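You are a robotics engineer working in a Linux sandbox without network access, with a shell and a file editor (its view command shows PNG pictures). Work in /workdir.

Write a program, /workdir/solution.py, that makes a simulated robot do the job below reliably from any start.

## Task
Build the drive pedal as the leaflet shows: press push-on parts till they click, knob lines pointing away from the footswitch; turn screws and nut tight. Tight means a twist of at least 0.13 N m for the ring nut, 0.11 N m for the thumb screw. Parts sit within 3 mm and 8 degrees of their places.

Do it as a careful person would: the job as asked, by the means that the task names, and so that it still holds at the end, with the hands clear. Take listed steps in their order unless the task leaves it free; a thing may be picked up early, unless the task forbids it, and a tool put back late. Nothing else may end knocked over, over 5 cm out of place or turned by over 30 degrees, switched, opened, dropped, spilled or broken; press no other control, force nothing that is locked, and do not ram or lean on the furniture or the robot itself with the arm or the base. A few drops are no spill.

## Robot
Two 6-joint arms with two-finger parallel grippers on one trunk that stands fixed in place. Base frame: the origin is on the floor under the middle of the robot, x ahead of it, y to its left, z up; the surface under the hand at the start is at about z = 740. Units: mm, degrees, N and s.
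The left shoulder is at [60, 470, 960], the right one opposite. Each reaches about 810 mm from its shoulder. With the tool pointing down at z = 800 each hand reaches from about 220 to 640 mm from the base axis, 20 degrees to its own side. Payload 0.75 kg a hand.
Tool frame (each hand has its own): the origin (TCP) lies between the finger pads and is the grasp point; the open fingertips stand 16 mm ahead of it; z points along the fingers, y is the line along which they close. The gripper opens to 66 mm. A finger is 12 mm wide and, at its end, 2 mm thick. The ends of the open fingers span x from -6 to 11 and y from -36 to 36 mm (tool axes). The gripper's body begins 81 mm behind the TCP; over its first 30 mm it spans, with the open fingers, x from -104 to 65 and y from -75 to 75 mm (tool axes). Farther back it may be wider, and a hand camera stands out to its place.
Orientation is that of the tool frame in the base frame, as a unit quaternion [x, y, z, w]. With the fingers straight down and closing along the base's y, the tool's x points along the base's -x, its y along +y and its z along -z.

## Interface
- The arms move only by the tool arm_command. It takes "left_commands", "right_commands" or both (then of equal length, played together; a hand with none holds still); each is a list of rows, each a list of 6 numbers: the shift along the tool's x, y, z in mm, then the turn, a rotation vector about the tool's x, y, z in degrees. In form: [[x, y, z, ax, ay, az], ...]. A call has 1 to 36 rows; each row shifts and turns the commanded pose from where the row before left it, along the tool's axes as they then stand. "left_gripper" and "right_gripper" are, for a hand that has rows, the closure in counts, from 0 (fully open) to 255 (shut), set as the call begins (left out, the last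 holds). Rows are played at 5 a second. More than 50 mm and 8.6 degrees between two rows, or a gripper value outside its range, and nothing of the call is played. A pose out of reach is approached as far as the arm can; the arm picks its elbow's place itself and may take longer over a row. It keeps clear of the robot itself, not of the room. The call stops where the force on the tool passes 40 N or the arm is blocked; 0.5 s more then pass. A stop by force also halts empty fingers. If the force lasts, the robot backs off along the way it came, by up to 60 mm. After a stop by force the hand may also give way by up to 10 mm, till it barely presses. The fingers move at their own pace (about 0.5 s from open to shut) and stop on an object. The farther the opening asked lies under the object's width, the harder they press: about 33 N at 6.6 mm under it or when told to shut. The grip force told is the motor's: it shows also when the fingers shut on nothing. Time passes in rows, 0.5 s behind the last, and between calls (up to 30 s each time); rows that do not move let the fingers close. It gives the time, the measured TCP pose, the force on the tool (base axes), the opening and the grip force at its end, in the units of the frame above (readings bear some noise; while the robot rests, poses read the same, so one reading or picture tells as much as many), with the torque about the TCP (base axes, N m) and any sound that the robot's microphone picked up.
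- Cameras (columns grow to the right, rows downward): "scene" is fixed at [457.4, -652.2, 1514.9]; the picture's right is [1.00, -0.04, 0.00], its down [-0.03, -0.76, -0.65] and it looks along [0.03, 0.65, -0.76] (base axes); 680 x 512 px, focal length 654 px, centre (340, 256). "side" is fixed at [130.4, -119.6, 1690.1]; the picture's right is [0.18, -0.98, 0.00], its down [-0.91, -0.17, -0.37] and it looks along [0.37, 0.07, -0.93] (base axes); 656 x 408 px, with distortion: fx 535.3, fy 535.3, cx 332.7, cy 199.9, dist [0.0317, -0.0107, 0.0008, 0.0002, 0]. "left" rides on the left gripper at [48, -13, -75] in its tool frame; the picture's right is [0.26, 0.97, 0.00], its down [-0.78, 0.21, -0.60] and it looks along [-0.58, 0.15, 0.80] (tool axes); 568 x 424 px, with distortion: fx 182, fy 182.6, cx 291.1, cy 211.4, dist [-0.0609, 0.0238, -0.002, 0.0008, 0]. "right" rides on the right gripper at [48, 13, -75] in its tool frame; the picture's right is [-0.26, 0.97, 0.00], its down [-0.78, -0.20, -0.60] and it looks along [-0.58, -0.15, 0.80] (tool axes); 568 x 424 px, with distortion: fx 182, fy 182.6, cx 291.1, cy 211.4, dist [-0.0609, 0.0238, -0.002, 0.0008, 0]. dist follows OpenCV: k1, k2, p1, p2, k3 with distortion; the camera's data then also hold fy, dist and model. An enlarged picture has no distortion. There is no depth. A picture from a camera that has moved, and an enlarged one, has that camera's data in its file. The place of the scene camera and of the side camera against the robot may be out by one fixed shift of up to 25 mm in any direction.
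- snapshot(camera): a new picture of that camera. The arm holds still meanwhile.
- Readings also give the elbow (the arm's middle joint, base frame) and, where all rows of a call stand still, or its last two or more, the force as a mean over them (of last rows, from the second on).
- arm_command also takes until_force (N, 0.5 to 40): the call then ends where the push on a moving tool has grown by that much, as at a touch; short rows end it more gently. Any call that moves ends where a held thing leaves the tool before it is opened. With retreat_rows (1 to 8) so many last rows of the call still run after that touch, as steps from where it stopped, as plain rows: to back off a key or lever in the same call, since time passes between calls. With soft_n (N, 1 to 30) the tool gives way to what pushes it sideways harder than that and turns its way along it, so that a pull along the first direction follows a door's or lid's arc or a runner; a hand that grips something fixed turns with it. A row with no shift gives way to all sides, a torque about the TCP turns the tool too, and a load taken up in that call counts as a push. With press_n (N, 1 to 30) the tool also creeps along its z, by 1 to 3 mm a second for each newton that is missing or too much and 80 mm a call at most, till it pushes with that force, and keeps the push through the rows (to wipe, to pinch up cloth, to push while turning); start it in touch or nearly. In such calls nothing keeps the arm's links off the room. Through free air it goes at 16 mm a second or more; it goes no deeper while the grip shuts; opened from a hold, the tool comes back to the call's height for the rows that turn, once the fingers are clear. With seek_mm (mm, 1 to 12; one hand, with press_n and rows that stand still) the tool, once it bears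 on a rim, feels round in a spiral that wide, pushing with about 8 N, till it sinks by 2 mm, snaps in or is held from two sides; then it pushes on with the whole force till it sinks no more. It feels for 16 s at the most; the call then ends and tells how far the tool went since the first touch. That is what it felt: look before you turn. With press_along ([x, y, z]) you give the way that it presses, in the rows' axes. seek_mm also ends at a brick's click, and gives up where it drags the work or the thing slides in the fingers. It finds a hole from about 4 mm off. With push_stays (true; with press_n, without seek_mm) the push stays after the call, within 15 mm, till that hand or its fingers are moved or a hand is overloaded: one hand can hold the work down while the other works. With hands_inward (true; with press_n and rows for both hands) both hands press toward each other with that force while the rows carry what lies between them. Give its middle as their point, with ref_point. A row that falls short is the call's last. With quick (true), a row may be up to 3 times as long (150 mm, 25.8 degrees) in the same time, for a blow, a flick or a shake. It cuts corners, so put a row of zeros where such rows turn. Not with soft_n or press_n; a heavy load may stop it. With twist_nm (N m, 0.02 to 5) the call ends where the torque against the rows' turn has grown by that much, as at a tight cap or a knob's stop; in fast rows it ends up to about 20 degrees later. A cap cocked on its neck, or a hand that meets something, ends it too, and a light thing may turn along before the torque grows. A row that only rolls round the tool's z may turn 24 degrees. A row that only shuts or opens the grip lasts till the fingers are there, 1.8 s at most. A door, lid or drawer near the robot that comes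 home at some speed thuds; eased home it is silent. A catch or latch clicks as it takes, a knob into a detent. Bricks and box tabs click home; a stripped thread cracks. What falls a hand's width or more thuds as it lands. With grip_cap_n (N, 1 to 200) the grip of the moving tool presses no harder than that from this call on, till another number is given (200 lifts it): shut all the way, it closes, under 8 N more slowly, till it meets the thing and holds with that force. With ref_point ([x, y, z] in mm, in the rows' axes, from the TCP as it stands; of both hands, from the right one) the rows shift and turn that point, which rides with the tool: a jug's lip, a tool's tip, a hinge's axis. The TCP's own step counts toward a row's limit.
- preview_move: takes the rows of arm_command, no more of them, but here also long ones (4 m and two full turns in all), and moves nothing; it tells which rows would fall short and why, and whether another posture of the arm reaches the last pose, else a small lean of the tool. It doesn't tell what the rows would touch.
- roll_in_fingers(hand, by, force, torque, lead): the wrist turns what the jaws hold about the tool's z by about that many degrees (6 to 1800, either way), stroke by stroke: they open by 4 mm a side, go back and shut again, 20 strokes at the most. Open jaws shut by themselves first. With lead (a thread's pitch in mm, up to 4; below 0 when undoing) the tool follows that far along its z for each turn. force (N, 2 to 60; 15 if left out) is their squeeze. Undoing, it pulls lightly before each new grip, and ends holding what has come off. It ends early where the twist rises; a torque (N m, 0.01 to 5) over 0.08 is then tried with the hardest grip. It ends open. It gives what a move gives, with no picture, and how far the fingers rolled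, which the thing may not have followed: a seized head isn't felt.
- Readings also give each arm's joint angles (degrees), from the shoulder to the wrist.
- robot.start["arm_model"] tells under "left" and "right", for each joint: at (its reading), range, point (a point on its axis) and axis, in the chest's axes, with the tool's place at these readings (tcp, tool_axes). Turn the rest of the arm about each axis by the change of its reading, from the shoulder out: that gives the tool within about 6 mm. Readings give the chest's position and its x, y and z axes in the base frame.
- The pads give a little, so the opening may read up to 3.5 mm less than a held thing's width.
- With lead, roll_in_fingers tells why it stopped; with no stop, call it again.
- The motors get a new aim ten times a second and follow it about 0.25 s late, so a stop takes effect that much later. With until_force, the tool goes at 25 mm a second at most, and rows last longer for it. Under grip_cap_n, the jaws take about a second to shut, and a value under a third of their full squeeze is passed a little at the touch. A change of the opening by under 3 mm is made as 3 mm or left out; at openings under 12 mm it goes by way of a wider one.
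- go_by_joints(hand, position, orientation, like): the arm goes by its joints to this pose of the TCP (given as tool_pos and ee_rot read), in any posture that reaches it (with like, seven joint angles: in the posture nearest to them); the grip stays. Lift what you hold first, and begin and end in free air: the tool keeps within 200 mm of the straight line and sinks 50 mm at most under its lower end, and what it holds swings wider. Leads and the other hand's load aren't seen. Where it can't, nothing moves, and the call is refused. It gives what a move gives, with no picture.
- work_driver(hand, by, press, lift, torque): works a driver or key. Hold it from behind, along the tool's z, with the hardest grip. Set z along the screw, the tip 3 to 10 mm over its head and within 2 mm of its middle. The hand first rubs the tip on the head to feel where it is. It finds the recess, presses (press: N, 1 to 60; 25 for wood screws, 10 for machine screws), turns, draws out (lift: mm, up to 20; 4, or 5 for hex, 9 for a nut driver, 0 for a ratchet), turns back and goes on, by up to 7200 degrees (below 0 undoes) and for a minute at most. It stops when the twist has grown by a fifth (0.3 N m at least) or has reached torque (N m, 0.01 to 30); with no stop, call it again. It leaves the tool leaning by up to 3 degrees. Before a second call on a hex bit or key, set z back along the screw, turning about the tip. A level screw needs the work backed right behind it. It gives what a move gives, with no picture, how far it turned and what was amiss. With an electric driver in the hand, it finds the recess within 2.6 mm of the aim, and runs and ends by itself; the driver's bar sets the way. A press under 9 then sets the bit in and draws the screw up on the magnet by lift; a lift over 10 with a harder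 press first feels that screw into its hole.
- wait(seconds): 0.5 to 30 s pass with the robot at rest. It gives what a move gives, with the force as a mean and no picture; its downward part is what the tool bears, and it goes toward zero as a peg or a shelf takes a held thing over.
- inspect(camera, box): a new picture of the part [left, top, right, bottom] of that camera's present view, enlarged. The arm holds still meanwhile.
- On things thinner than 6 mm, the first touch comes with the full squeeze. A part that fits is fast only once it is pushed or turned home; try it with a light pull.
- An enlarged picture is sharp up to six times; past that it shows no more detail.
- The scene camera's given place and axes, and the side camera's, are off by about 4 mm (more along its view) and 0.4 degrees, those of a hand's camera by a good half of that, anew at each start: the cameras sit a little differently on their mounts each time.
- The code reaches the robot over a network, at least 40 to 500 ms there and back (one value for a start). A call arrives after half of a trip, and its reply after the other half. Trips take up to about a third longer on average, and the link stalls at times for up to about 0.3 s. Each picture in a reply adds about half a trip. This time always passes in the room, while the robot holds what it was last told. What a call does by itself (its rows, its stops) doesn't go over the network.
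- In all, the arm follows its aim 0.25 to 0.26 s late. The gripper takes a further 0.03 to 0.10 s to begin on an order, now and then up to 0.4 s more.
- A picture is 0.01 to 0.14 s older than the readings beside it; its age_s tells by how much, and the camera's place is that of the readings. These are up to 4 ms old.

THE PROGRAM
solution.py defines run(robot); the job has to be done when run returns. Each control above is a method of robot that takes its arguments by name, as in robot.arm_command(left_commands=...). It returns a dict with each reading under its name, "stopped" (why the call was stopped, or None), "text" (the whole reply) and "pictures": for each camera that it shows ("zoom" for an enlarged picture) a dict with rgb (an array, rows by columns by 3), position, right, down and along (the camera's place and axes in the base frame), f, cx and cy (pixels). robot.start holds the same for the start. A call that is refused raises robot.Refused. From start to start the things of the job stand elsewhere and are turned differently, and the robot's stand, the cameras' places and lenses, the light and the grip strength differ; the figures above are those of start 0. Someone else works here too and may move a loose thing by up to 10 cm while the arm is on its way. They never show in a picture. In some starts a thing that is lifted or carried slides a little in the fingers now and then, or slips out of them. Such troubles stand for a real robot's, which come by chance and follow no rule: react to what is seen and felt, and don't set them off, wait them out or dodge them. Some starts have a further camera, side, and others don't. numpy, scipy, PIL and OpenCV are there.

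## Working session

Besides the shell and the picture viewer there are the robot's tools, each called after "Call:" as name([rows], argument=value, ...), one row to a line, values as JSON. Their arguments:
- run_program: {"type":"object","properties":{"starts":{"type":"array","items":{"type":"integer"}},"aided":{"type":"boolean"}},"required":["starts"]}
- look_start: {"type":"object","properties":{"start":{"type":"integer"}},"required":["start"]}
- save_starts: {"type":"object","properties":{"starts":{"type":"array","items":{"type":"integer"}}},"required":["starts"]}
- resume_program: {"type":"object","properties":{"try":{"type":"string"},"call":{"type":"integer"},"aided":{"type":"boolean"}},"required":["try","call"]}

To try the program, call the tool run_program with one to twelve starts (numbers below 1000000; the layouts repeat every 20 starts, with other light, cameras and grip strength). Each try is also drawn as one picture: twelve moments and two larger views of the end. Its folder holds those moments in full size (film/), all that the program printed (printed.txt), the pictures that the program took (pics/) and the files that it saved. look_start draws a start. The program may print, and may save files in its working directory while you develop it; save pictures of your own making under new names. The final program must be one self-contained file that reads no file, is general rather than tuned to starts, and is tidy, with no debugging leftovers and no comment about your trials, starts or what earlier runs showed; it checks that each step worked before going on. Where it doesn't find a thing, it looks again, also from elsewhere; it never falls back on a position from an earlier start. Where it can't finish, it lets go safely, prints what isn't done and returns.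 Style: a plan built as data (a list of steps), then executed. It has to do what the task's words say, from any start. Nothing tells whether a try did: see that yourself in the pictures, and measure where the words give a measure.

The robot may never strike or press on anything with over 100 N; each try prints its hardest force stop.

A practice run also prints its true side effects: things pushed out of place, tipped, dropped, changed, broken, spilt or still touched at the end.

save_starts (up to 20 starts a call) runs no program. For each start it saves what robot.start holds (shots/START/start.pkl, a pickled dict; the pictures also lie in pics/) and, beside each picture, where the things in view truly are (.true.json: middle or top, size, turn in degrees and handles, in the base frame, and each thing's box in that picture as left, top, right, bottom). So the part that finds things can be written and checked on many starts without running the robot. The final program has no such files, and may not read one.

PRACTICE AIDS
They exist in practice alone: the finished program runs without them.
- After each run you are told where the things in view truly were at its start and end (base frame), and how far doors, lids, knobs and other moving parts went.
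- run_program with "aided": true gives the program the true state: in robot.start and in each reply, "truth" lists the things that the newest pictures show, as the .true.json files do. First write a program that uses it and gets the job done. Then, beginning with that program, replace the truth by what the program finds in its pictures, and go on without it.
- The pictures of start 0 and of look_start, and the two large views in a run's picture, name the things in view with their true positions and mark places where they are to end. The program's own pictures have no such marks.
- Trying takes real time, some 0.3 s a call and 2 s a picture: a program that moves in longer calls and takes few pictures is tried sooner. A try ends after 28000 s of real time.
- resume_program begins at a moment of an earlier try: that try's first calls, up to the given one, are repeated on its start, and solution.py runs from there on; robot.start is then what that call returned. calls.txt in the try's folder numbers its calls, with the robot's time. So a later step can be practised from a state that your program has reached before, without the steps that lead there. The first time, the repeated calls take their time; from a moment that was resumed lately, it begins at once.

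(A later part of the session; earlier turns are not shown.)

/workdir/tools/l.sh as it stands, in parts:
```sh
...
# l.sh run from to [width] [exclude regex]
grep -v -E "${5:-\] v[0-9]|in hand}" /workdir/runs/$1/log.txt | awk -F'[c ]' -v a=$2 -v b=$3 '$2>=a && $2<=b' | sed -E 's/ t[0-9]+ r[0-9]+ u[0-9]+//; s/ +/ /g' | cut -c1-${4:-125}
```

Call:
run_program(starts=[41,43,44,47,42,45,46,49,50,53], aided=true)

```text
start 41: the program ran to its end; ended at 1453 s after 583 calls; force stops 0; side effects: none; picture: runs/041_start41/film.png
truly, at the start (base frame, mm): block battery middle [441.0, 226.0, 756.0], turned -165.0 degrees; circuit board middle [530.0, 126.0, 781.0], turned -90.0 degrees; pedal shell middle [530.0, 40.0, 766.0], turned -90.0 degrees; nylon washer middle [545.0, -150.0, 758.0], turned -90.0 degrees; transistor middle [578.0, -147.0, 753.0], turned 141.0 degrees; transistor middle [592.0, -200.0, 753.0], turned -177.0 degrees; transistor middle [654.0, -155.0, 744.0], turned -17.0 degrees; blue capacitor middle [533.0, -132.0, 754.0], turned 88.0 degrees; yellow capacitor middle [578.0, -326.0, 754.0], turned 162.0 degrees; red lamp middle [615.0, -320.0, 770.0], turned -90.0 degrees; ring nut middle [545.0, -205.0, 761.0], turned -90.0 degrees; footswitch cap middle [378.0, -184.0, 746.0], turned -115.0 degrees; pointer knob middle [346.0, -136.0, 748.0], turned 153.0 degrees; pointer knob middle [367.0, -349.0, 748.0], turned -81.0 degrees; pointer knob middle [327.0, -280.0, 748.0], turned -158.0 degrees; thumb screw middle [640.0, -253.0, 757.0], turned 116.0 degrees
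truly, at the end (base frame, mm): block battery middle [279.0, 82.0, 757.0], turned -90.0 degrees; circuit board middle [395.0, -168.0, 786.0], turned -89.0 degrees; pedal shell middle [380.0, -169.0, 773.0], turned -89.0 degrees; nylon washer middle [398.0, -258.0, 758.0], turned -89.0 degrees; transistor middle [432.0, -255.0, 754.0], turned 135.0 degrees; transistor middle [450.0, -307.0, 753.0], turned -177.0 degrees; transistor middle [654.0, -155.0, 744.0], turned -17.0 degrees; blue capacitor middle [385.0, -237.0, 754.0], turned 89.0 degrees; yellow capacitor middle [440.0, -434.0, 754.0], turned -14.0 degrees; red lamp middle [471.0, -427.0, 770.0], turned -89.0 degrees; ring nut middle [399.0, -313.0, 761.0], turned -88.0 degrees; footswitch cap middle [296.0, -304.0, 755.0], turned -84.0 degrees; pointer knob middle [287.0, -370.0, 757.0], turned -92.0 degrees; pointer knob middle [287.0, -436.0, 757.0], turned -27.0 degrees; pointer knob middle [338.0, -407.0, 757.0], turned -88.0 degrees; thumb screw middle [507.0, -350.0, 750.0], turned -42.0 degrees

start 43: the program ran to its end; ended at 1562 s after 599 calls; force stops 0; side effects: none; picture: runs/041_start43/film.png
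truly, at the start (base frame, mm): block battery middle [406.0, 165.0, 754.0], turned 84.0 degrees; circuit board middle [562.0, 149.0, 780.0], turned -134.0 degrees; pedal shell middle [530.0, 40.0, 766.0], turned -90.0 degrees; nylon washer middle [545.0, -150.0, 758.0], turned -90.0 degrees; transistor middle [571.0, -133.0, 753.0], turned 179.0 degrees; transistor middle [709.0, -263.0, 745.0], turned -79.0 degrees; transistor middle [654.0, -181.0, 744.0], turned -3.0 degrees; blue capacitor middle [667.0, -127.0, 745.0], turned 16.0 degrees; yellow capacitor middle [668.0, -304.0, 745.0], turned 84.0 degrees; red lamp middle [615.0, -320.0, 770.0], turned -90.0 degrees; ring nut middle [545.0, -205.0, 761.0], turned -90.0 degrees; footswitch cap middle [388.0, -210.0, 746.0], turned 154.0 degrees; pointer knob middle [335.0, -124.0, 748.0], turned -157.0 degrees; pointer knob middle [434.0, -256.0, 757.0], turned 156.0 degrees; pointer knob middle [341.0, -336.0, 748.0], turned -168.0 degrees; thumb screw middle [521.0, -247.0, 757.0], turned 167.0 degrees
truly, at the end (base frame, mm): block battery middle [274.0, 16.0, 757.0], turned -89.0 degrees; circuit board middle [391.0, -167.0, 786.0], turned -88.0 degrees; pedal shell middle [375.0, -168.0, 773.0], turned -88.0 degrees; nylon washer middle [393.0, -257.0, 758.0], turned -88.0 degrees; transistor middle [423.0, -239.0, 754.0], turned 1.0 degrees; transistor middle [709.0, -263.0, 745.0], turned -79.0 degrees; transistor middle [654.0, -181.0, 744.0], turned -3.0 degrees; blue capacitor middle [667.0, -127.0, 745.0], turned 16.0 degrees; yellow capacitor middle [668.0, -304.0, 745.0], turned 84.0 degrees; red lamp middle [469.0, -424.0, 770.0], turned -88.0 degrees; ring nut middle [396.0, -311.0, 761.0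], turned -88.0 degrees; footswitch cap middle [303.0, -261.0, 755.0], turned -9.0 degrees; pointer knob middle [329.0, -315.0, 757.0], turned -89.0 degrees; pointer knob middle [287.0, -366.0, 757.0], turned 158.0 degrees; pointer knob middle [288.0, -435.0, 757.0], turned -88.0 degrees; thumb screw middle [558.0, -271.0, 748.0], turned -150.0 degrees

start 44: the program ran to its end; ended at 1409 s after 531 calls; force stops 0; side effects: none; picture: runs/041_start44/film.png
truly, at the start (base frame, mm): block battery middle [444.0, 213.0, 757.0], turned -38.0 degrees; circuit board middle [559.0, 121.0, 780.0], turned -96.0 degrees; pedal shell middle [530.0, 40.0, 766.0], turned -90.0 degrees; nylon washer middle [545.0, -150.0, 758.0], turned -90.0 degrees; transistor middle [571.0, -129.0, 754.0], turned -9.0 degrees; transistor middle [529.0, -136.0, 754.0], turned -28.0 degrees; transistor middle [656.0, -139.0, 745.0], turned -147.0 degrees; blue capacitor middle [572.0, -255.0, 754.0], turned 33.0 degrees; yellow capacitor middle [583.0, -305.0, 754.0], turned 24.0 degrees; red lamp middle [642.0, -310.0, 753.0], turned -115.0 degrees; ring nut middle [545.0, -205.0, 761.0], turned -90.0 degrees; footswitch cap middle [364.0, -198.0, 746.0], turned 9.0 degrees; pointer knob middle [434.0, -221.0, 757.0], turned 138.0 degrees; pointer knob middle [473.0, -334.0, 757.0], turned -176.0 degrees; pointer knob middle [500.0, -280.0, 757.0], turned 125.0 degrees; thumb screw middle [582.0, -170.0, 757.0], turned 172.0 degrees
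truly, at the end (base frame, mm): block battery middle [366.0, 104.0, 757.0], turned -39.0 degrees; circuit board middle [461.0, -172.0, 786.0], turned -90.0 degrees; pedal shell middle [446.0, -172.0, 773.0], turned -90.0 degrees; nylon washer middle [461.0, -261.0, 758.0], turned -90.0 degrees; transistor middle [489.0, -235.0, 754.0], turned 70.0 degrees; transistor middle [449.0, -243.0, 754.0], turned 47.0 degrees; transistor middle [656.0, -139.0, 745.0], turned -147.0 degrees; blue capacitor middle [491.0, -366.0, 754.0], turned -50.0 degrees; yellow capacitor middle [502.0, -415.0, 754.0], turned -64.0 degrees; red lamp middle [376.0, -262.0, 753.0], turned 30.0 degrees; ring nut middle [461.0, -316.0, 761.0], turned -90.0 degrees; footswitch cap middle [348.0, -394.0, 756.0], turned -156.0 degrees; pointer knob middle [350.0, -332.0, 757.0], turned 138.0 degrees; pointer knob middle [391.0, -444.0, 757.0], turned -176.0 degrees; pointer knob middle [417.0, -391.0, 757.0], turned 126.0 degrees; thumb screw middle [498.0, -277.0, 757.0], turned 83.0 degrees

start 47: the program ran to its end; ended at 1663 s after 597 calls; force stops 0; side effects: none; picture: runs/041_start47/film.png
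truly, at the start (base frame, mm): block battery middle [434.0, 211.0, 757.0], turned -36.0 degrees; circuit board middle [562.0, 152.0, 779.0], turned 96.0 degrees; pedal shell middle [530.0, 40.0, 766.0], turned -90.0 degrees; nylon washer middle [545.0, -150.0, 758.0], turned -90.0 degrees; transistor middle [654.0, -213.0, 745.0], turned 45.0 degrees; transistor middle [587.0, -260.0, 753.0], turned -93.0 degrees; transistor middle [527.0, -270.0, 753.0], turned 4.0 degrees; blue capacitor middle [660.0, -104.0, 745.0], turned -90.0 degrees; yellow capacitor middle [615.0, -282.0, 766.0], turned -90.0 degrees; red lamp middle [595.0, -329.0, 753.0], turned -16.0 degrees; ring nut middle [545.0, -205.0, 761.0], turned -90.0 degrees; footswitch cap middle [462.0, -197.0, 755.0], turned 76.0 degrees; pointer knob middle [341.0, -133.0, 748.0], turned 51.0 degrees; pointer knob middle [349.0, -305.0, 748.0], turned 175.0 degrees; pointer knob middle [388.0, -315.0, 748.0], turned 9.0 degrees; thumb screw middle [576.0, -207.0, 757.0], turned 87.0 degrees
truly, at the end (base frame, mm): block battery middle [357.0, 104.0, 757.0], turned -36.0 degrees; circuit board middle [465.0, -169.0, 786.0], turned -90.0 degrees; pedal shell middle [449.0, -168.0, 773.0], turned -90.0 degrees; nylon washer middle [465.0, -258.0, 758.0], turned -90.0 degrees; transistor middle [654.0, -214.0, 744.0], turned 45.0 degrees; transistor middle [509.0, -363.0, 754.0], turned 86.0 degrees; transistor middle [446.0, -378.0, 754.0], turned 2.0 degrees; blue capacitor middle [660.0, -104.0, 745.0], turned -90.0 degrees; yellow capacitor middle [535.0, -390.0, 766.0], turned -90.0 degrees; red lamp middle [514.0, -435.0, 753.0], turned 173.0 degrees; ring nut middle [465.0, -313.0, 761.0],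 turned -90.0 degrees; footswitch cap middle [382.0, -306.0, 755.0], turned 76.0 degrees; pointer knob middle [344.0, -260.0, 759.0], turned -89.0 degrees; pointer knob middle [377.0, -433.0, 758.0], turned -89.0 degrees; pointer knob middle [409.0, -247.0, 758.0], turned 12.0 degrees; thumb screw middle [349.0, 3.0, 757.0], turned -1.0 degrees

start 42: the program crashed; ended at 1958 s after 723 calls; force stops 0; side effects: pj knob2 is still touched; picture: runs/041_start42/film.png
truly, at the start (base frame, mm): block battery middle [446.0, 149.0, 757.0], turned 34.0 degrees; circuit board middle [530.0, 76.0, 781.0], turned -90.0 degrees; pedal shell middle [530.0, -10.0, 766.0], turned -90.0 degrees; nylon washer middle [545.0, -200.0, 758.0], turned -90.0 degrees; transistor middle [660.0, -333.0, 745.0], turned 166.0 degrees; transistor middle [643.0, -191.0, 753.0], turned 128.0 degrees; transistor middle [541.0, -225.0, 753.0], turned 84.0 degrees; blue capacitor middle [658.0, -255.0, 745.0], turned 104.0 degrees; yellow capacitor middle [615.0, -332.0, 766.0], turned -90.0 degrees; red lamp middle [581.0, -335.0, 753.0], turned 39.0 degrees; ring nut middle [545.0, -255.0, 761.0], turned -90.0 degrees; footswitch cap middle [387.0, -270.0, 746.0], turned -167.0 degrees; pointer knob middle [500.0, -208.0, 757.0], turned -175.0 degrees; pointer knob middle [513.0, -356.0, 757.0], turned 154.0 degrees; pointer knob middle [458.0, -418.0, 748.0], turned 149.0 degrees; thumb screw middle [686.0, -272.0, 748.0], turned -149.0 degrees
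truly, at the end (base frame, mm): block battery middle [370.0, 75.0, 757.0], turned 33.0 degrees; circuit board middle [463.0, -186.0, 786.0], turned -91.0 degrees; pedal shell middle [448.0, -186.0, 773.0], turned -91.0 degrees; nylon washer middle [413.0, -186.0, 791.0], turned 43.0 degrees; transistor middle [660.0, -333.0, 745.0], turned 166.0 degrees; transistor middle [387.0, -372.0, 754.0], turned 0.0 degrees; transistor middle [458.0, -297.0, 754.0], turned 83.0 degrees; blue capacitor middle [658.0, -255.0, 745.0], turned 104.0 degrees; yellow capacitor middle [530.0, -409.0, 766.0], turned -90.0 degrees; red lamp middle [503.0, -406.0, 753.0], turned 38.0 degrees; ring nut middle [351.0, -2.0, 753.0], turned -155.0 degrees; footswitch cap middle [414.0, -185.0, 810.0], turned 43.0 degrees; pointer knob middle [416.0, -284.0, 757.0], turned -175.0 degrees; pointer knob middle [431.0, -431.0, 757.0], turned 154.0 degrees; pointer knob middle [490.0, -189.0, 811.0], turned -90.0 degrees; thumb screw middle [686.0, -272.0, 748.0], turned -149.0 degrees
dev time limit

start 45: the program crashed; ended at 1512 s after 622 calls; force stops 1, the hardest at 40 N; side effects: pj washer is still touched; pj nut is still touched; picture: runs/041_start45/film.png
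truly, at the start (base frame, mm): block battery middle [416.0, 215.0, 757.0], turned -109.0 degrees; circuit board middle [530.0, 126.0, 781.0], turned -90.0 degrees; pedal shell middle [530.0, 40.0, 766.0], turned -90.0 degrees; nylon washer middle [545.0, -150.0, 758.0], turned -90.0 degrees; transistor middle [587.0, -117.0, 753.0], turned 159.0 degrees; transistor middle [637.0, -241.0, 753.0], turned 166.0 degrees; transistor middle [574.0, -253.0, 753.0], turned -160.0 degrees; blue capacitor middle [640.0, -276.0, 754.0], turned 101.0 degrees; yellow capacitor middle [569.0, -287.0, 754.0], turned 150.0 degrees; red lamp middle [641.0, -326.0, 753.0], turned 32.0 degrees; ring nut middle [545.0, -205.0, 761.0], turned -90.0 degrees; footswitch cap middle [445.0, -223.0, 755.0], turned 122.0 degrees; pointer knob middle [359.0, -88.0, 748.0], turned -179.0 degrees; pointer knob middle [378.0, -295.0, 748.0], turned 140.0 degrees; pointer knob middle [496.0, -285.0, 757.0], turned -128.0 degrees; thumb screw middle [679.0, -256.0, 748.0], turned -13.0 degrees
truly, at the end (base frame, mm): block battery middle [358.0, 90.0, 757.0], turned -91.0 degrees; circuit board middle [396.0, 22.0, 781.0], turned -62.0 degrees; pedal shell middle [382.0, 15.0, 767.0], turned -63.0 degrees; nylon washer middle [352.0, 0.0, 785.0], turned -8.0 degrees; transistor middle [512.0, -222.0, 754.0], turned -20.0 degrees; transistor middle [566.0, -344.0, 754.0], turned -10.0 degrees; transistor middle [504.0, -354.0, 754.0], turned 22.0 degrees; blue capacitor middle [579.0, -323.0, 745.0], turned -65.0 degrees; yellow capacitor middle [497.0, -392.0, 754.0], turned -27.0 degrees; red lamp middle [421.0, -297.0, 753.0], turned 1.0 degrees; ring nut middle [352.0, -1.0, 790.0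], turned 23.0 degrees; footswitch cap middle [368.0, -327.0, 755.0], turned 123.0 degrees; pointer knob middle [357.0, -427.0, 758.0], turned -91.0 degrees; pointer knob middle [378.0, -256.0, 758.0], turned -91.0 degrees; pointer knob middle [420.0, -389.0, 757.0], turned -127.0 degrees; thumb screw middle [679.0, -256.0, 748.0], turned -13.0 degrees
s)
  File "/workdir/dev/build.py", line 220, in fit_part
    arm = None if occupant(world, seat) else insert(world, seat)
                                             ~~~~~~^^^^^^^^^^^^^
  File "/workdir/dev/build.py", line 89, in insert
    part, move = fetch(max(loose, key=lambda part: 3 * part.known + part.pose[2, 2]), seat_pose(world, seat))
                 ~~~~~^^^^^^^^^^^^^^^^^^^^^^^^^^^^^^^^^^^^^^^^^^^^^^^^^^^^^^^^^^^^^^^^^^^^^^^^^^^^^^^^^^^^^^^
  File "/workdir/dev/grasp.py", line 298, in fetch
    take(part, move)
    ~~~~^^^^^^^^^^^^
  File "/workdir/dev/grasp.py", line 243, in take
    check_hold(arm)
    ~~~~~~~~~~^^^^^
  File "/workdir/dev/grasp.py", line 256, in check_hold
    raise Trouble(f'the {part.name} has slipped')
arm.Trouble: the nut has slipped

During handling of the above exception, another exception occurred:

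Traceback (most recent call last):
  File "solution.py", line 27, in run
    for k in range(11,17): step(f's{k}',fit_part,SEATS[k])
                           ~~~~^^^^^^^^^^^^^^^^^^^^^^^^^^^
  File "solution.py", line 15, in step
    say('GAVE UP',name,t); recover(w)
                           ~~~~~~~^^^
  File "/workdir/dev/build.py", line 266, in recover
    put_aside(arm)
    ~~~~~~~~~^^^^^
  File "/workdir/dev/build.py", line 255, in put_aside
    arm.go(holding_at(arm, move.end, 1.5), 5)
    ~~~~~~^^^^^^^^^^^^^^^^^^^^^^^^^^^^^^^^^^^
  File "/workdir/dev/arm.py", line 226, in go
    self.follow(self.straight(goal, stride), opening)
    ~~~~~~~~~~~^^^^^^^^^^^^^^^^^^^^^^^^^^^^^^^^^^^^^^
  File "/workdir/dev/arm.py", line 184, in follow
    self.play([self.aim_for(self.q)] * (opening is not None) + aims + [self.aim_for(path[-1])], opening)
    ~~~~~~~~~^^^^^^^^^^^^^^^^^^^^^^^^^^^^^^^^^^^^^^^^^^^^^^^^^^^^^^^^^^^^^^^^^^^^^^^^^^^^^^^^^^^^^^^^^^^
  File "/workdir/dev/arm.py", line 166, in play
    play({self: aims}, {self: opening}, **options)
    ~~~~^^^^^^^^^^^^^^^^^^^^^^^^^^^^^^^^^^^^^^^^^^
  File "/workdir/dev/arm.py", line 278, in play
    raise Trouble(f"the arm was stopped ({reply['stopped'] or 'out of reach'})")
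arm.Trouble: the arm was stopped (stopped in row 12 (left hand): the force on the tool passed its limit at 40 N (the readings are from after the stop); the commanded pose is now the measured one)

start 46: the program crashed; ended at 1509 s after 614 calls; force stops 0; side effects: pj nut is still touched; picture: runs/041_start46/film.png
truly, at the start (base frame, mm): block battery middle [434.0, 240.0, 757.0], turned -23.0 degrees; circuit board middle [554.0, 190.0, 780.0], turned 98.0 degrees; pedal shell middle [530.0, 90.0, 766.0], turned -90.0 degrees; nylon washer middle [545.0, -100.0, 758.0], turned -90.0 degrees; transistor middle [641.0, -75.0, 754.0], turned -47.0 degrees; transistor middle [586.0, -78.0, 754.0], turned -65.0 degrees; transistor middle [684.0, -219.0, 745.0], turned 133.0 degrees; blue capacitor middle [523.0, -114.0, 754.0], turned -47.0 degrees; yellow capacitor middle [615.0, -232.0, 766.0], turned -90.0 degrees; red lamp middle [615.0, -270.0, 770.0], turned -90.0 degrees; ring nut middle [545.0, -155.0, 761.0], turned -90.0 degrees; footswitch cap middle [408.0, -152.0, 751.0], turned -122.0 degrees; pointer knob middle [482.0, -88.0, 757.0], turned 123.0 degrees; pointer knob middle [402.0, -194.0, 749.0], turned -89.0 degrees; pointer knob middle [495.0, -267.0, 757.0], turned 89.0 degrees; thumb screw middle [545.0, -213.0, 765.0], turned -90.0 degrees
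truly, at the end (base frame, mm): block battery middle [366.0, 119.0, 757.0], turned -23.0 degrees; circuit board middle [473.0, -133.0, 787.0], turned -90.0 degrees; pedal shell middle [458.0, -133.0, 773.0], turned -90.0 degrees; nylon washer middle [424.0, -132.0, 791.0], turned 45.0 degrees; transistor middle [380.0, -269.0, 754.0], turned -122.0 degrees; transistor middle [514.0, -202.0, 754.0], turned -43.0 degrees; transistor middle [684.0, -219.0, 745.0], turned 133.0 degrees; blue capacitor middle [456.0, -237.0, 754.0], turned -1.0 degrees; yellow capacitor middle [541.0, -355.0, 766.0], turned -90.0 degrees; red lamp middle [541.0, -393.0, 770.0], turned -90.0 degrees; ring nut middle [424.0, -133.0, 797.0], turned -159.0 degrees; footswitch cap middle [358.0, -317.0, 755.0], turned 143.0 degrees; pointer knob middle [408.0, -211.0, 757.0], turned 123.0 degrees; pointer knob middle [359.0, -397.0, 757.0], turned -104.0 degrees; pointer knob middle [424.0, -390.0, 757.0], turned 89.0 degrees; thumb screw middle [471.0, -335.0, 765.0], turned -90.0 degrees
dev time limit

start 49: the program crashed; ended at 1629 s after 691 calls; force stops 0; side effects: none; picture: runs/041_start49/film.png
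truly, at the start (base frame, mm): block battery middle [399.0, 159.0, 754.0], turned 140.0 degrees; circuit board middle [569.0, 149.0, 781.0], turned 69.0 degrees; pedal shell middle [530.0, 40.0, 766.0], turned -90.0 degrees; nylon washer middle [545.0, -150.0, 758.0], turned -90.0 degrees; transistor middle [569.0, -153.0, 753.0], turned 119.0 degrees; transistor middle [664.0, -153.0, 744.0], turned -119.0 degrees; transistor middle [580.0, -274.0, 753.0], turned 99.0 degrees; blue capacitor middle [638.0, -130.0, 754.0], turned -81.0 degrees; yellow capacitor middle [615.0, -282.0, 766.0], turned -90.0 degrees; red lamp middle [586.0, -322.0, 753.0], turned -157.0 degrees; ring nut middle [545.0, -205.0, 761.0], turned -90.0 degrees; footswitch cap middle [326.0, -136.0, 746.0], turned 168.0 degrees; pointer knob middle [377.0, -117.0, 748.0], turned -57.0 degrees; pointer knob middle [420.0, -337.0, 757.0], turned -168.0 degrees; pointer knob middle [512.0, -394.0, 748.0], turned -64.0 degrees; thumb screw middle [693.0, -248.0, 748.0], turned 172.0 degrees
truly, at the end (base frame, mm): block battery middle [351.0, 12.0, 757.0], turned -93.0 degrees; circuit board middle [459.0, -178.0, 791.0], turned -89.0 degrees; pedal shell middle [444.0, -177.0, 777.0], turned -89.0 degrees; nylon washer middle [410.0, -180.0, 795.0], turned 132.0 degrees; transistor middle [484.0, -266.0, 754.0], turned 119.0 degrees; transistor middle [664.0, -153.0, 744.0], turned -119.0 degrees; transistor middle [497.0, -385.0, 754.0], turned 98.0 degrees; blue capacitor middle [554.0, -240.0, 754.0], turned 98.0 degrees; yellow capacitor middle [530.0, -395.0, 766.0], turned -90.0 degrees; red lamp middle [505.0, -433.0, 753.0], turned 24.0 degrees; ring nut middle [410.0, -180.0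, 801.0], turned -70.0 degrees; footswitch cap middle [395.0, -264.0, 755.0], turned 93.0 degrees; pointer knob middle [407.0, -332.0, 757.0], turned -90.0 degrees; pointer knob middle [346.0, -437.0, 757.0], turned -93.0 degrees; pointer knob middle [357.0, -304.0, 757.0], turned -90.0 degrees; thumb screw middle [693.0, -248.0, 748.0], turned 172.0 degrees
dev time limit

start 50: the program crashed; ended at 1980 s after 694 calls; force stops 0; side effects: pj topper is still touched; picture: runs/041_start50/film.png
truly, at the start (base frame, mm): block battery middle [421.0, 126.0, 757.0], turned 122.0 degrees; circuit board middle [530.0, 76.0, 781.0], turned -90.0 degrees; pedal shell middle [530.0, -10.0, 766.0], turned -90.0 degrees; nylon washer middle [545.0, -200.0, 758.0], turned -90.0 degrees; transistor middle [526.0, -197.0, 753.0], turned 168.0 degrees; transistor middle [627.0, 39.0, 753.0], turned -166.0 degrees; transistor middle [709.0, -318.0, 745.0], turned -94.0 degrees; blue capacitor middle [658.0, -96.0, 745.0], turned -75.0 degrees; yellow capacitor middle [579.0, -369.0, 754.0], turned -118.0 degrees; red lamp middle [615.0, -370.0, 770.0], turned -90.0 degrees; ring nut middle [545.0, -255.0, 761.0], turned -90.0 degrees; footswitch cap middle [432.0, -246.0, 755.0], turned -139.0 degrees; pointer knob middle [338.0, -187.0, 748.0], turned -159.0 degrees; pointer knob middle [494.0, -438.0, 748.0], turned 30.0 degrees; pointer knob middle [439.0, -320.0, 757.0], turned 140.0 degrees; thumb screw middle [576.0, -312.0, 757.0], turned 110.0 degrees
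truly, at the end (base frame, mm): block battery middle [348.0, 54.0, 757.0], turned 121.0 degrees; circuit board middle [467.0, -185.0, 787.0], turned -90.0 degrees; pedal shell middle [451.0, -185.0, 773.0], turned -91.0 degrees; nylon washer middle [417.0, -185.0, 791.0], turned -167.0 degrees; transistor middle [452.0, -272.0, 754.0], turned -12.0 degrees; transistor middle [554.0, -36.0, 754.0], turned -168.0 degrees; transistor middle [709.0, -318.0, 745.0], turned -94.0 degrees; blue capacitor middle [658.0, -96.0, 745.0], turned -75.0 degrees; yellow capacitor middle [506.0, -437.0, 754.0], turned 59.0 degrees; red lamp middle [536.0, -445.0, 770.0], turned -90.0 degrees; ring nut middle [354.0, -25.0, 753.0], turned 37.0 degrees; footswitch cap middle [417.0, -185.0, 810.0], turned -7.0 degrees; pointer knob middle [401.0, -356.0, 757.0], turned -88.0 degrees; pointer knob middle [343.0, -449.0, 758.0], turned -92.0 degrees; pointer knob middle [361.0, -394.0, 757.0], turned 140.0 degrees; thumb screw middle [490.0, -330.0, 757.0], turned 162.0 degrees
dev time limit

start 53: the program crashed; ended at 1617 s after 659 calls; force stops 0; side effects: pj washer is still touched; pj nut is still touched; picture: runs/041_start53/film.png
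truly, at the start (base frame, mm): block battery middle [405.0, 161.0, 755.0], turned -140.0 degrees; circuit board middle [518.0, 159.0, 779.0], turned 81.0 degrees; pedal shell middle [530.0, 40.0, 766.0], turned -90.0 degrees; nylon washer middle [545.0, -150.0, 758.0], turned -90.0 degrees; transistor middle [540.0, -172.0, 753.0], turned -6.0 degrees; transistor middle [575.0, -279.0, 753.0], turned -26.0 degrees; transistor middle [692.0, -245.0, 745.0], turned 47.0 degrees; blue capacitor middle [597.0, -174.0, 754.0], turned -2.0 degrees; yellow capacitor middle [653.0, -337.0, 745.0], turned 165.0 degrees; red lamp middle [615.0, -320.0, 770.0], turned -90.0 degrees; ring nut middle [545.0, -205.0, 761.0], turned -90.0 degrees; footswitch cap middle [339.0, -108.0, 746.0], turned -18.0 degrees; pointer knob middle [448.0, -144.0, 757.0], turned 68.0 degrees; pointer knob middle [448.0, -258.0, 757.0], turned -139.0 degrees; pointer knob middle [394.0, -317.0, 749.0], turned -89.0 degrees; thumb screw middle [646.0, -189.0, 757.0], turned -134.0 degrees
truly, at the end (base frame, mm): block battery middle [354.0, 2.0, 757.0], turned -91.0 degrees; circuit board middle [465.0, -171.0, 787.0], turned -91.0 degrees; pedal shell middle [450.0, -171.0, 773.0], turned -91.0 degrees; nylon washer middle [416.0, -171.0, 791.0], turned 77.0 degrees; transistor middle [466.0, -283.0, 754.0], turned -5.0 degrees; transistor middle [502.0, -390.0, 754.0], turned -23.0 degrees; transistor middle [692.0, -245.0, 745.0], turned 47.0 degrees; blue capacitor middle [517.0, -284.0, 754.0], turned 0.0 degrees; yellow capacitor middle [653.0, -337.0, 745.0], turned 165.0 degrees; red lamp middle [536.0, -431.0, 770.0], turned -88.0 degrees; ring nut middle [416.0, -170.0, 797.0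], turned -86.0 degrees; footswitch cap middle [415.0, -328.0, 756.0], turned -33.0 degrees; pointer knob middle [368.0, -254.0, 757.0], turned 68.0 degrees; pointer knob middle [370.0, -368.0, 757.0], turned -139.0 degrees; pointer knob middle [355.0, -436.0, 760.0], turned 156.0 degrees; thumb screw middle [351.0, -312.0, 757.0], turned 90.0 degrees
dev time limit
```

```bash
cd /workdir; for s in 41 43 44 47; do echo "== $s"; grep -E "SAVED|TROUBLE|GAVE|strokes|  !|truth|confirm screw" runs/041_start$s/log.txt | sed -E 's/ u[0-9]+//' | cut -c1-170; done
```

```text
== 41
[c139 t377 r513] SAVED bearings call 139
[c278 t723 r903] SAVED near call 278
[c306 t788 r975] truth [{'centre': [395.0, -170.0, 786.0], 'yaw': -89.0, 'tilt': 0, 'foot_top_z': [762.0, 811.0]}] est [ 391.6  -170.49  787.  ]
[c306 t788 r975] SAVED s1 call 306
[c336 t848 r1061] truth [{'centre': [381.0, -170.0, 773.0], 'yaw': -89.0, 'tilt': 0, 'foot_top_z': [756.0, 790.0]}] est [ 377.01 -170.87  773.77]
[c336 t848 r1061] SAVED s8 call 336
[c364 t912 r1151] confirm screw 0.26 5.13 0.67 False
[c364 t912 r1153] strokes right [ 0.34  0.01 -0.94] -156.00 -204.00
[c583 t1452 r2438] confirm screw 0.13 1.36 0.86 True
[c583 t1452 r2438] truth [] est [ 466.08 -167.31  761.82]
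[c583 t1452 r2438] SAVED s9 call 583
== 43
[c82 t192 r188] TROUBLE the battery is not to be seen
[c175 t459 r533] SAVED bearings call 175
[c292 t780 r861] SAVED near call 292
[c333 t870 r965] truth [{'centre': [391.0, -167.0, 786.0], 'yaw': -88.0, 'tilt': 0, 'foot_top_z': [762.0, 811.0]}] est [ 392.01 -166.55  786.89]
[c333 t870 r965] SAVED s1 call 333
[c373 t952 r1075] truth [{'centre': [375.0, -168.0, 773.0], 'yaw': -88.0, 'tilt': 0, 'foot_top_z': [756.0, 790.0]}] est [ 376.97 -167.9   773.69]
[c373 t952 r1075] SAVED s8 call 373
[c446 t1150 r1259] TROUBLE the screw cannot be turned the right way
[c517 t1347 r1438] TROUBLE the screw cannot be turned the right way
[c596 t1552 r1616] TROUBLE the screw cannot be turned the right way
[c596 t1552 r1616] GAVE UP s9 the screw cannot be turned the right way
[c599 t1562 r1622] SAVED s9 call 599
== 44
[c106 t322 r468] SAVED bearings call 106
[c177 t524 r732] SAVED near call 177
[c211 t606 r815] truth [{'centre': [391.0, -170.0, 786.0], 'yaw': -89.0, 'tilt': 0, 'foot_top_z': [762.0, 811.0]}] est [ 391.9  -170.39  787.09]
[c211 t606 r815] SAVED s1 call 211
[c251 t693 r916] truth [{'centre': [375.0, -170.0, 773.0], 'yaw': -89.0, 'tilt': 0, 'foot_top_z': [756.0, 790.0]}] est [ 376.3  -170.54  773.82]
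[c251 t693 r916] SAVED s8 call 251
[c292 t798 r1212] SAVED work call 292
[c323 t881 r1303] confirm screw 1.38 5.02 0.29 False
[c323 t881 r1306] strokes right [ 0.34 -0.   -0.94] -340.00 -380.00
[c430 t1142 r1808] confirm screw 1.41 2.30 0.98 True
[c430 t1142 r1808] TROUBLE the screw is not in its place
[c462 t1228 r1973] confirm screw 0.13 2.39 1.69 False
[c462 t1228 r1975] strokes right [ 0.34 -0.   -0.94] -340.00 -384.00
[c531 t1409 r2334] confirm screw 0.70 0.58 0.17 True
[c531 t1409 r2334] truth [] est [ 356.59 -172.53  761.02]
[c531 t1409 r2334] SAVED s10 call 531
== 47
[c135 t410 r531] SAVED bearings call 135
[c246 t734 r880] SAVED near call 246
[c289 t837 r993] truth [{'centre': [394.0, -170.0, 786.0], 'yaw': -89.0, 'tilt': 0, 'foot_top_z': [762.0, 811.0]}] est [ 392.83 -170.11  786.72]
[c289 t837 r993] SAVED s1 call 289
[c327 t920 r1107] truth [{'centre': [378.0, -171.0, 773.0], 'yaw': -89.0, 'tilt': 0, 'foot_top_z': [756.0, 790.0]}] est [ 376.97 -170.95  774.09]
[c327 t920 r1107] SAVED s8 call 327
[c365 t1023 r1339] SAVED work call 365
[c445 t1245 r1553] TROUBLE the screw cannot be turned the right way
[c523 t1456 r1764] TROUBLE the screw cannot be turned the right way
[c594 t1653 r1952] TROUBLE the screw cannot be turned the right way
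[c594 t1653 r1952] GAVE UP s10 the screw cannot be turned the right way
[c597 t1663 r1958] SAVED s10 call 597
```

```bash
cd /workdir && grep -E "\] stroke |seen|wait twist" runs/041_start41/log.txt | sed -E 's/ t[0-9]+ r[0-9]+ u[0-9]+//; s/ +/ /g; s/ model.*//; s/.centre.: //; s/, .tilt.*foot_top_z.//' | cut -c1-110 | awk 'NR<8 || NR>28'
```

```text
[c373] stroke 0 twist 0.04 lag6 -0.01 gap 14.30 [ 0.52 0.03 -0.07 0.03 0.04 -0.41] F [11 7 -2]
[c375] seen [0.48 4.61 0.48] []
[c376] stroke 1 twist -0.03 lag6 0.37 gap 14.60 [0.29 0.38 0.67 0.09 0.32 0.11] F [11 6 -1]
[c380] stroke 2 twist -0.02 lag6 0.21 gap 14.30 [ 0.68 0.18 0.39 0.1 0.05 -0.15] F [11 5 -1]
[c382] stroke 3 twist 0.04 lag6 0.33 gap 14.60 [-0.16 0.43 -1.37 0.03 0.19 0.06] F [11 7 -1]
[c384] stroke 4 twist 0.00 lag6 0.22 gap 14.30 [-0.35 0.43 0.18 0.24 0.09 -0.29] F [10 5 0]
[c386] seen [0.59 4.47 0.51] []
[c439] stroke 22 twist -0.01 lag6 0.28 gap 14.30 [-0.26 0.42 -0.33 0.09 -0.14 -0.08] F [11 6 -1]
[c441] stroke 23 twist -0.04 lag6 0.16 gap 14.60 [-0.13 0.64 -1.05 0.16 0.12 -0.29] F [12 7 -1]
[c443] stroke 24 twist -0.01 lag6 0.05 gap 14.30 [ 0.67 0.36 1.12 0.14 -0.54 -0.39] F [12 6 1]
[c445] seen [0.89 3.67 0.66] []
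[c446] stroke 25 twist -0.03 lag6 0.12 gap 14.30 [-0.08 -0.18 0.02 -0.13 -0.18 -0.08] F [12 6 0]
[c449] stroke 26 twist -0.01 lag6 0.11 gap 14.60 [ 0.17 -0.03 1.86 0.03 -0.14 -0.2 ] F [10 6 0]
[c451] stroke 27 twist 0.01 lag6 0.04 gap 14.30 [-0.44 0.24 0.28 -0.03 -0.25 -0.26] F [13 7 1]
[c453] stroke 28 twist 0.01 lag6 0.12 gap 14.30 [-0. 0.01 1.21 0.37 -0.18 -0.62] F [12 7 0]
[c455] seen [0.9 3.56 0.67] []
[c458] stroke 29 twist 0.00 lag6 0.15 gap 14.30 [ 0.8 -0.29 1.32 0.08 -0.37 -0.26] F [10 5 0]
[c460] stroke 30 twist -0.02 lag6 0.15 gap 14.30 [ 0.43 -0.41 -0.82 0.08 -0.25 -0.37] F [13 7 1]
[c463] stroke 31 twist -0.00 lag6 0.12 gap 14.60 [ 0.1 0.03 0.02 0.16 -0.39 -0.42] F [12 6 0]
[c466] stroke 32 twist -0.02 lag6 0.16 gap 14.30 [-0.18 0.06 -1.63 -0.01 -0.48 -0.23] F [12 7 0]
[c468] seen [0.92 3.44 0.69] []
[c470] stroke 33 twist -0.02 lag6 0.34 gap 14.30 [-0.14 -0.11 -1.05 0.17 -0.32 -0.2 ] F [14 6 -1]
[c474] stroke 34 twist 0.01 lag6 0.26 gap 14.30 [-0.17 0.07 -1.5 0.11 -0.32 -0.23] F [10 6 0]
[c477] stroke 35 twist 0.02 lag6 0.45 gap 14.30 [ 0.59 -0.46 -0.26 0.3 -0.37 -0.23] F [14 8 0]
[c481] stroke 36 twist -0.20 lag6 1.01 gap 14.30 [ 2.46 -0.88 3.01 0.5 -0.71 0.36] F [12 5 1]
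[c482] wait twist -0.15 lag6 0.78
[c483] wait twist -0.10 lag6 0.75
[c485] seen [0.93 3.31 0.7 ] []
[c486] stroke 37 twist -0.11 lag6 0.24 gap 14.30 [ 1.77 -0.68 0.34 0.01 -0.33 -0.14] F [13 5 -1]
[c488] stroke 38 twist -0.12 lag6 0.67 gap 14.60 [-0.69 0.33 -0.53 0.29 -0.45 0.16] F [12 6 0]
[c490] stroke 39 twist -0.12 lag6 0.45 gap 14.60 [-0.04 -0.1 -1.31 0.03 -0.36 0.11] F [13 6 0]
[c492] stroke 40 twist -0.18 lag6 0.74 gap 14.30 [-0.05 -0.02 -1.25 0.04 -0.15 0.5 ] F [14 7 0]
[c493] wait twist -0.10 lag6 0.35
[c494] wait twist -0.07 lag6 0.33
[c496] seen [0.92 3.2 0.71] []
[c497] stroke 41 twist -0.18 lag6 0.65 gap 14.30 [-0.47 0.47 -1.69 0.25 -0.62 0.2 ] F [13 6 0]
[c501] stroke 42 twist -0.18 lag6 0.76 gap 14.30 [ 0.4 -0.12 0.99 0.38 -0.27 0.2 ] F [12 4 1]
[c502] wait twist -0.12 lag6 0.47
[c503] wait twist -0.09 lag6 0.36
[c507] stroke 43 twist -0.11 lag6 0.50 gap 14.30 [-0.17 -0.3 -2.25 -0.06 -0.19 0.22] F [14 6 0]
[c509] stroke 44 twist -0.10 lag6 0.28 gap 14.30 [ 0.87 -0.18 -0.2 0.21 -0.18 -0.28] F [12 5 0]
[c511] seen [0.9 3.12 0.75] []
[c512] stroke 45 twist -0.12 lag6 0.57 gap 14.30 [ 2.36 -1.28 0.75 0.22 -0.39 0.01] F [13 4 0]
[c516] stroke 46 twist -0.03 lag6 0.00 gap 14.30 [ 0.92 -0.6 -1.86 -0.15 -0.2 -0.35] F [12 5 -1]
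[c518] stroke 47 twist -0.04 lag6 0.39 gap 14.30 [ 1.76 -0.96 -0.51 0.06 -0.35 -0.09] F [12 5 1]
[c520] stroke 48 twist -0.10 lag6 0.30 gap 14.30 [ 2.31 -1.23 0.73 -0.06 -0.32 -0.04] F [13 3 -2]
[c522] seen [0.91 3.03 0.76] []
[c524] stroke 49 twist -0.13 lag6 0.22 gap 14.60 [ 0.78 -0.59 0.02 -0.03 -0.39 -0.14] F [12 6 0]
[c528] stroke 50 twist -0.20 lag6 0.61 gap 14.60 [ 1.44 -0.84 -0.47 -0.05 -0.24 0.36] F [12 4 -1]
[c530] stroke 51 twist -0.08 lag6 0.61 gap 14.30 [-1.14 0.45 -1.87 0.18 0.02 0.21] F [13 7 -5]
[c532] stroke 52 twist -0.21 lag6 0.63 gap 14.00 [ 0.03 -0.62 -0.66 -0.08 -0.31 0.43] F [12 4 -2]
[c534] seen [0.93 2.92 0.76] []
[c535] stroke 53 twist -0.17 lag6 0.54 gap 14.30 [ 1.06 -0.35 -0.46 -0.12 -0.12 0.43] F [12 6 -1]
[c537] stroke 54 twist -0.15 lag6 0.64 gap 14.30 [ 0.24 -0.28 0.43 0.08 -0.14 0.36] F [8 3 0]
[c539] stroke 55 twist -0.16 lag6 0.43 gap 14.30 [ 1.68 -0.63 0.4 0.06 -0.14 0.06] F [11 5 -1]
[c541] stroke 56 twist -0.12 lag6 0.35 gap 14.30 [ 0.51 -0.38 -1.06 -0.02 -0.07 0.03] F [12 5 -1]
[c543] seen [0.94 2.83 0.76] []
[c544] stroke 57 twist -0.08 lag6 0.32 gap 14.30 [ 0.68 -0.41 -0.46 0.04 -0.33 -0.07] F [12 5 0]
[c548] stroke 58 twist -0.09 lag6 0.02 gap 14.30 [ 0.89 -0.21 -1.55 -0.26 -0.26 -0.12] F [12 6 -2]
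[c552] stroke 59 twist -0.01 lag6 0.12 gap 14.30 [ 0.02 -0.03 -2.22 -0.29 -0.1 0.03] F [14 7 -6]
[c556] stroke 60 twist -0.09 lag6 0.05 gap 14.30 [ 1.47 -0.57 0.49 -0.01 -0.37 -0.36] F [ 1 0 -2]
[c558] seen [0.96 2.76 0.78] []
[c559] stroke 61 twist -0.07 lag6 0.23 gap 14.30 [ 0.89 -0.63 -1.32 -0.25 -0.31 0.08] F [13 6 -2]
[c561] stroke 62 twist -0.06 lag6 0.36 gap 14.30 [ 1.87 -1.25 0.11 -0.03 -0.31 -0.04] F [13 5 -3]
[c563] stroke 63 twist -0.03 lag6 0.13 gap 14.30 [ 1.58 -1.16 -0.06 -0.16 -0.35 -0.18] F [11 5 -3]
[c565] stroke 64 twist -0.13 lag6 0.12 gap 14.30 [ 1.57 -0.66 -0.62 -0.35 -0.26 0.09] F [11 4 -1]
[c567] seen [0.97 2.69 0.79] []
[c569] stroke 65 twist -0.03 lag6 0.04 gap 14.60 [-0.9 0.19 -1.03 -0.11 -0.11 -0.21] F [11 5 -2]
[c573] stroke 66 twist -0.05 lag6 -0.12 gap 13.40 [ 3.49 -2.68 1.25 -0.57 -0.55 -0.14] F [13 3 1]
```

```bash
cd /workdir && grep -E "\] stroke " runs/041_start44/log.txt | sed -E 's/.*stroke ([0-9]+) twist ([-0-9.]+) lag6 ([-0-9.]+) gap ([0-9.]+).*/\1:\2\/\3/' | tr '\n' ' '; echo; for s in 42 45 46 49 50 53; do echo "== $s"; grep -E "SAVED (s8|work|s1[1-6]|home)|TROUBLE|GAVE|strokes|  !|\] mat \[" runs/041_start$s/log.txt | sed -E 's/ u[0-9]+//; s/ +/ /g' | cut -c1-130; done
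```

```text
0:0.03/-0.05 1:-0.07/0.02 2:-0.07/0.81 3:-0.11/0.87 4:-0.05/0.68 5:-0.09/0.25 6:-0.02/0.41 7:-0.10/0.90 8:-0.10/0.21 9:-0.08/0.48 10:-0.07/0.59 11:0.01/0.07 12:-0.09/0.59 13:-0.06/0.31 14:-0.07/0.17 15:0.01/0.29 16:-0.06/0.38 17:-0.11/0.58 18:-0.06/0.49 19:-0.04/0.80 20:-0.02/0.77 21:-0.05/0.45 22:-0.04/0.94 23:0.01/0.56 24:-0.02/0.45 25:-0.03/0.87 0:-0.10/0.85 1:-0.09/1.15 2:-0.07/0.60 3:-0.06/0.40 4:-0.07/0.83 5:-0.09/1.13 6:-0.07/0.28 7:-0.06/0.16 8:-0.08/0.35 9:-0.03/0.95 10:-0.07/-0.01 11:-0.09/0.23 12:0.02/0.40 13:-0.10/-0.13 14:-0.07/1.03 15:-0.12/0.50 16:-0.19/1.12 
== 42
[c198 t516 r761] mat [ 0.59 4.43 -0.13 0.05 0.05 1.93]
[c272 t661 r938] SAVED s8 call 272
[c306 t744 r1131] mat [-2.42 4.83 -0.12 0.01 0.01 -0.53]
[c306 t744 r1131] SAVED work call 306
[c358 t852 r1299] SAVED s11 call 358
[c431 t1108 r1628] TROUBLE the nut cannot be turned the right way
[c514 t1395 r1976] TROUBLE the nut cannot be turned the right way
[c591 t1686 r2329] TROUBLE the nut cannot be turned the right way
[c591 t1686 r2329] GAVE UP s12 the nut cannot be turned the right way
[c594 t1694 r2335] SAVED s12 call 594
[c612 t1732 r2375] TROUBLE the fingers met something
[c671 t1861 r2586] ! arm_command None snap
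[c678 t1877 r2603] SAVED s13 call 678
== 45
[c235 t582 r766] mat [-1.57 4. -0.08 -0. -0. 0.91]
[c297 t700 r915] SAVED s8 call 297
[c337 t793 r1169] mat [-2.52 7.37 -0.2 -0.03 -0.02 0.01]
[c337 t793 r1169] SAVED work call 337
[c374 t875 r1280] SAVED s11 call 374
[c538 t1197 r1973] strokes right [ 0. -0. -1.] -168.00 -328.00
[c593 t1403 r2306] ! arm_command stopped in row 15 (right hand): the held thing left the tool; the commanded pose is now the measu
[c593 t1403 r2306] TROUBLE the arm was stopped (stopped in row 15 (right hand): the held thing left the tool; the commanded pose i
[c602 t1426 r2329] TROUBLE the nut is not in its place
[c620 t1500 r2441] TROUBLE the nut has slipped
[c620 t1500 r2441] GAVE UP s12 the nut has slipped
[c622 t1512 r2480] ! arm_command stopped in row 12 (left hand): the force on the tool passed its limit at 40 N (the readings are f
== 46
[c208 t570 r805] mat [ 0.46 5.65 0.03 -0.02 -0.01 2.21]
[c275 t708 r977] SAVED s8 call 275
[c334 t853 r1306] mat [ 0.54 7.46 0.04 -0.06 0. 0.17]
[c334 t853 r1306] SAVED work call 334
[c393 t976 r1498] SAVED s11 call 393
[c557 t1300 r2268] strokes right [-0. -0.01 -1. ] -192.00 -352.00
== 49
[c258 t646 r816] mat [-0.66 5.81 -0.02 -0.01 -0. 1.96]
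[c353 t823 r1027] SAVED s8 call 353
[c391 t914 r1247] mat [-1.16 5.11 0.08 -0.01 -0. -0.13]
[c391 t914 r1247] SAVED work call 391
[c424 t989 r1340] SAVED s11 call 424
[c610 t1330 r2129] strokes right [ 0.01 -0. -1. ] -296.00 -456.00
[c659 t1528 r2581] ! arm_command stopped in row 22 (right hand): the held thing left the tool; the commanded pose is now the measu
[c659 t1528 r2581] TROUBLE the arm was stopped (stopped in row 22 (right hand): the held thing left the tool; the commanded pose i
[c670 t1556 r2610] TROUBLE the nut is not in its place
== 50
[c184 t549 r762] mat [-1.52 6.6 -0.12 0.01 -0.01 2.61]
[c346 t859 r1212] SAVED s8 call 346
[c387 t969 r1476] mat [-1.15 5.03 -0.16 -0.01 -0.02 -0.17]
[c387 t969 r1476] SAVED work call 387
[c432 t1072 r1624] SAVED s11 call 432
[c505 t1337 r1932] TROUBLE the nut cannot be turned the right way
[c578 t1614 r2239] TROUBLE the nut cannot be turned the right way
[c660 t1903 r2578] TROUBLE the nut cannot be turned the right way
[c660 t1903 r2578] GAVE UP s12 the nut cannot be turned the right way
[c663 t1912 r2583] SAVED s12 call 663
[c694 t1980 r2703] ! arm_command None snap
== 53
[c238 t635 r811] mat [-1.75 4.6 -0.18 0.02 -0.01 1.87]
[c304 t770 r973] SAVED s8 call 304
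[c341 t857 r1198] mat [-1.55 2.15 -0.09 0.01 0.01 -0.1 ]
[c341 t857 r1198] SAVED work call 341
[c376 t934 r1293] SAVED s11 call 376
[c558 t1274 r2074] strokes right [ 0. 0. -1.] -256.00 -416.00
[c610 t1483 r2496] ! arm_command stopped in row 15 (right hand): the held thing left the tool; the commanded pose is now the measu
[c610 t1483 r2496] TROUBLE the arm was stopped (stopped in row 15 (right hand): the held thing left the tool; the commanded pose i
[c621 t1510 r2523] strokes right [ 0. 0. -1.] -260.00 -420.00
[c635 t1541 r2571] TROUBLE the fingers met something
[c642 t1563 r2589] strokes right [ 0. 0. -1.] -260.00 -420.00
```

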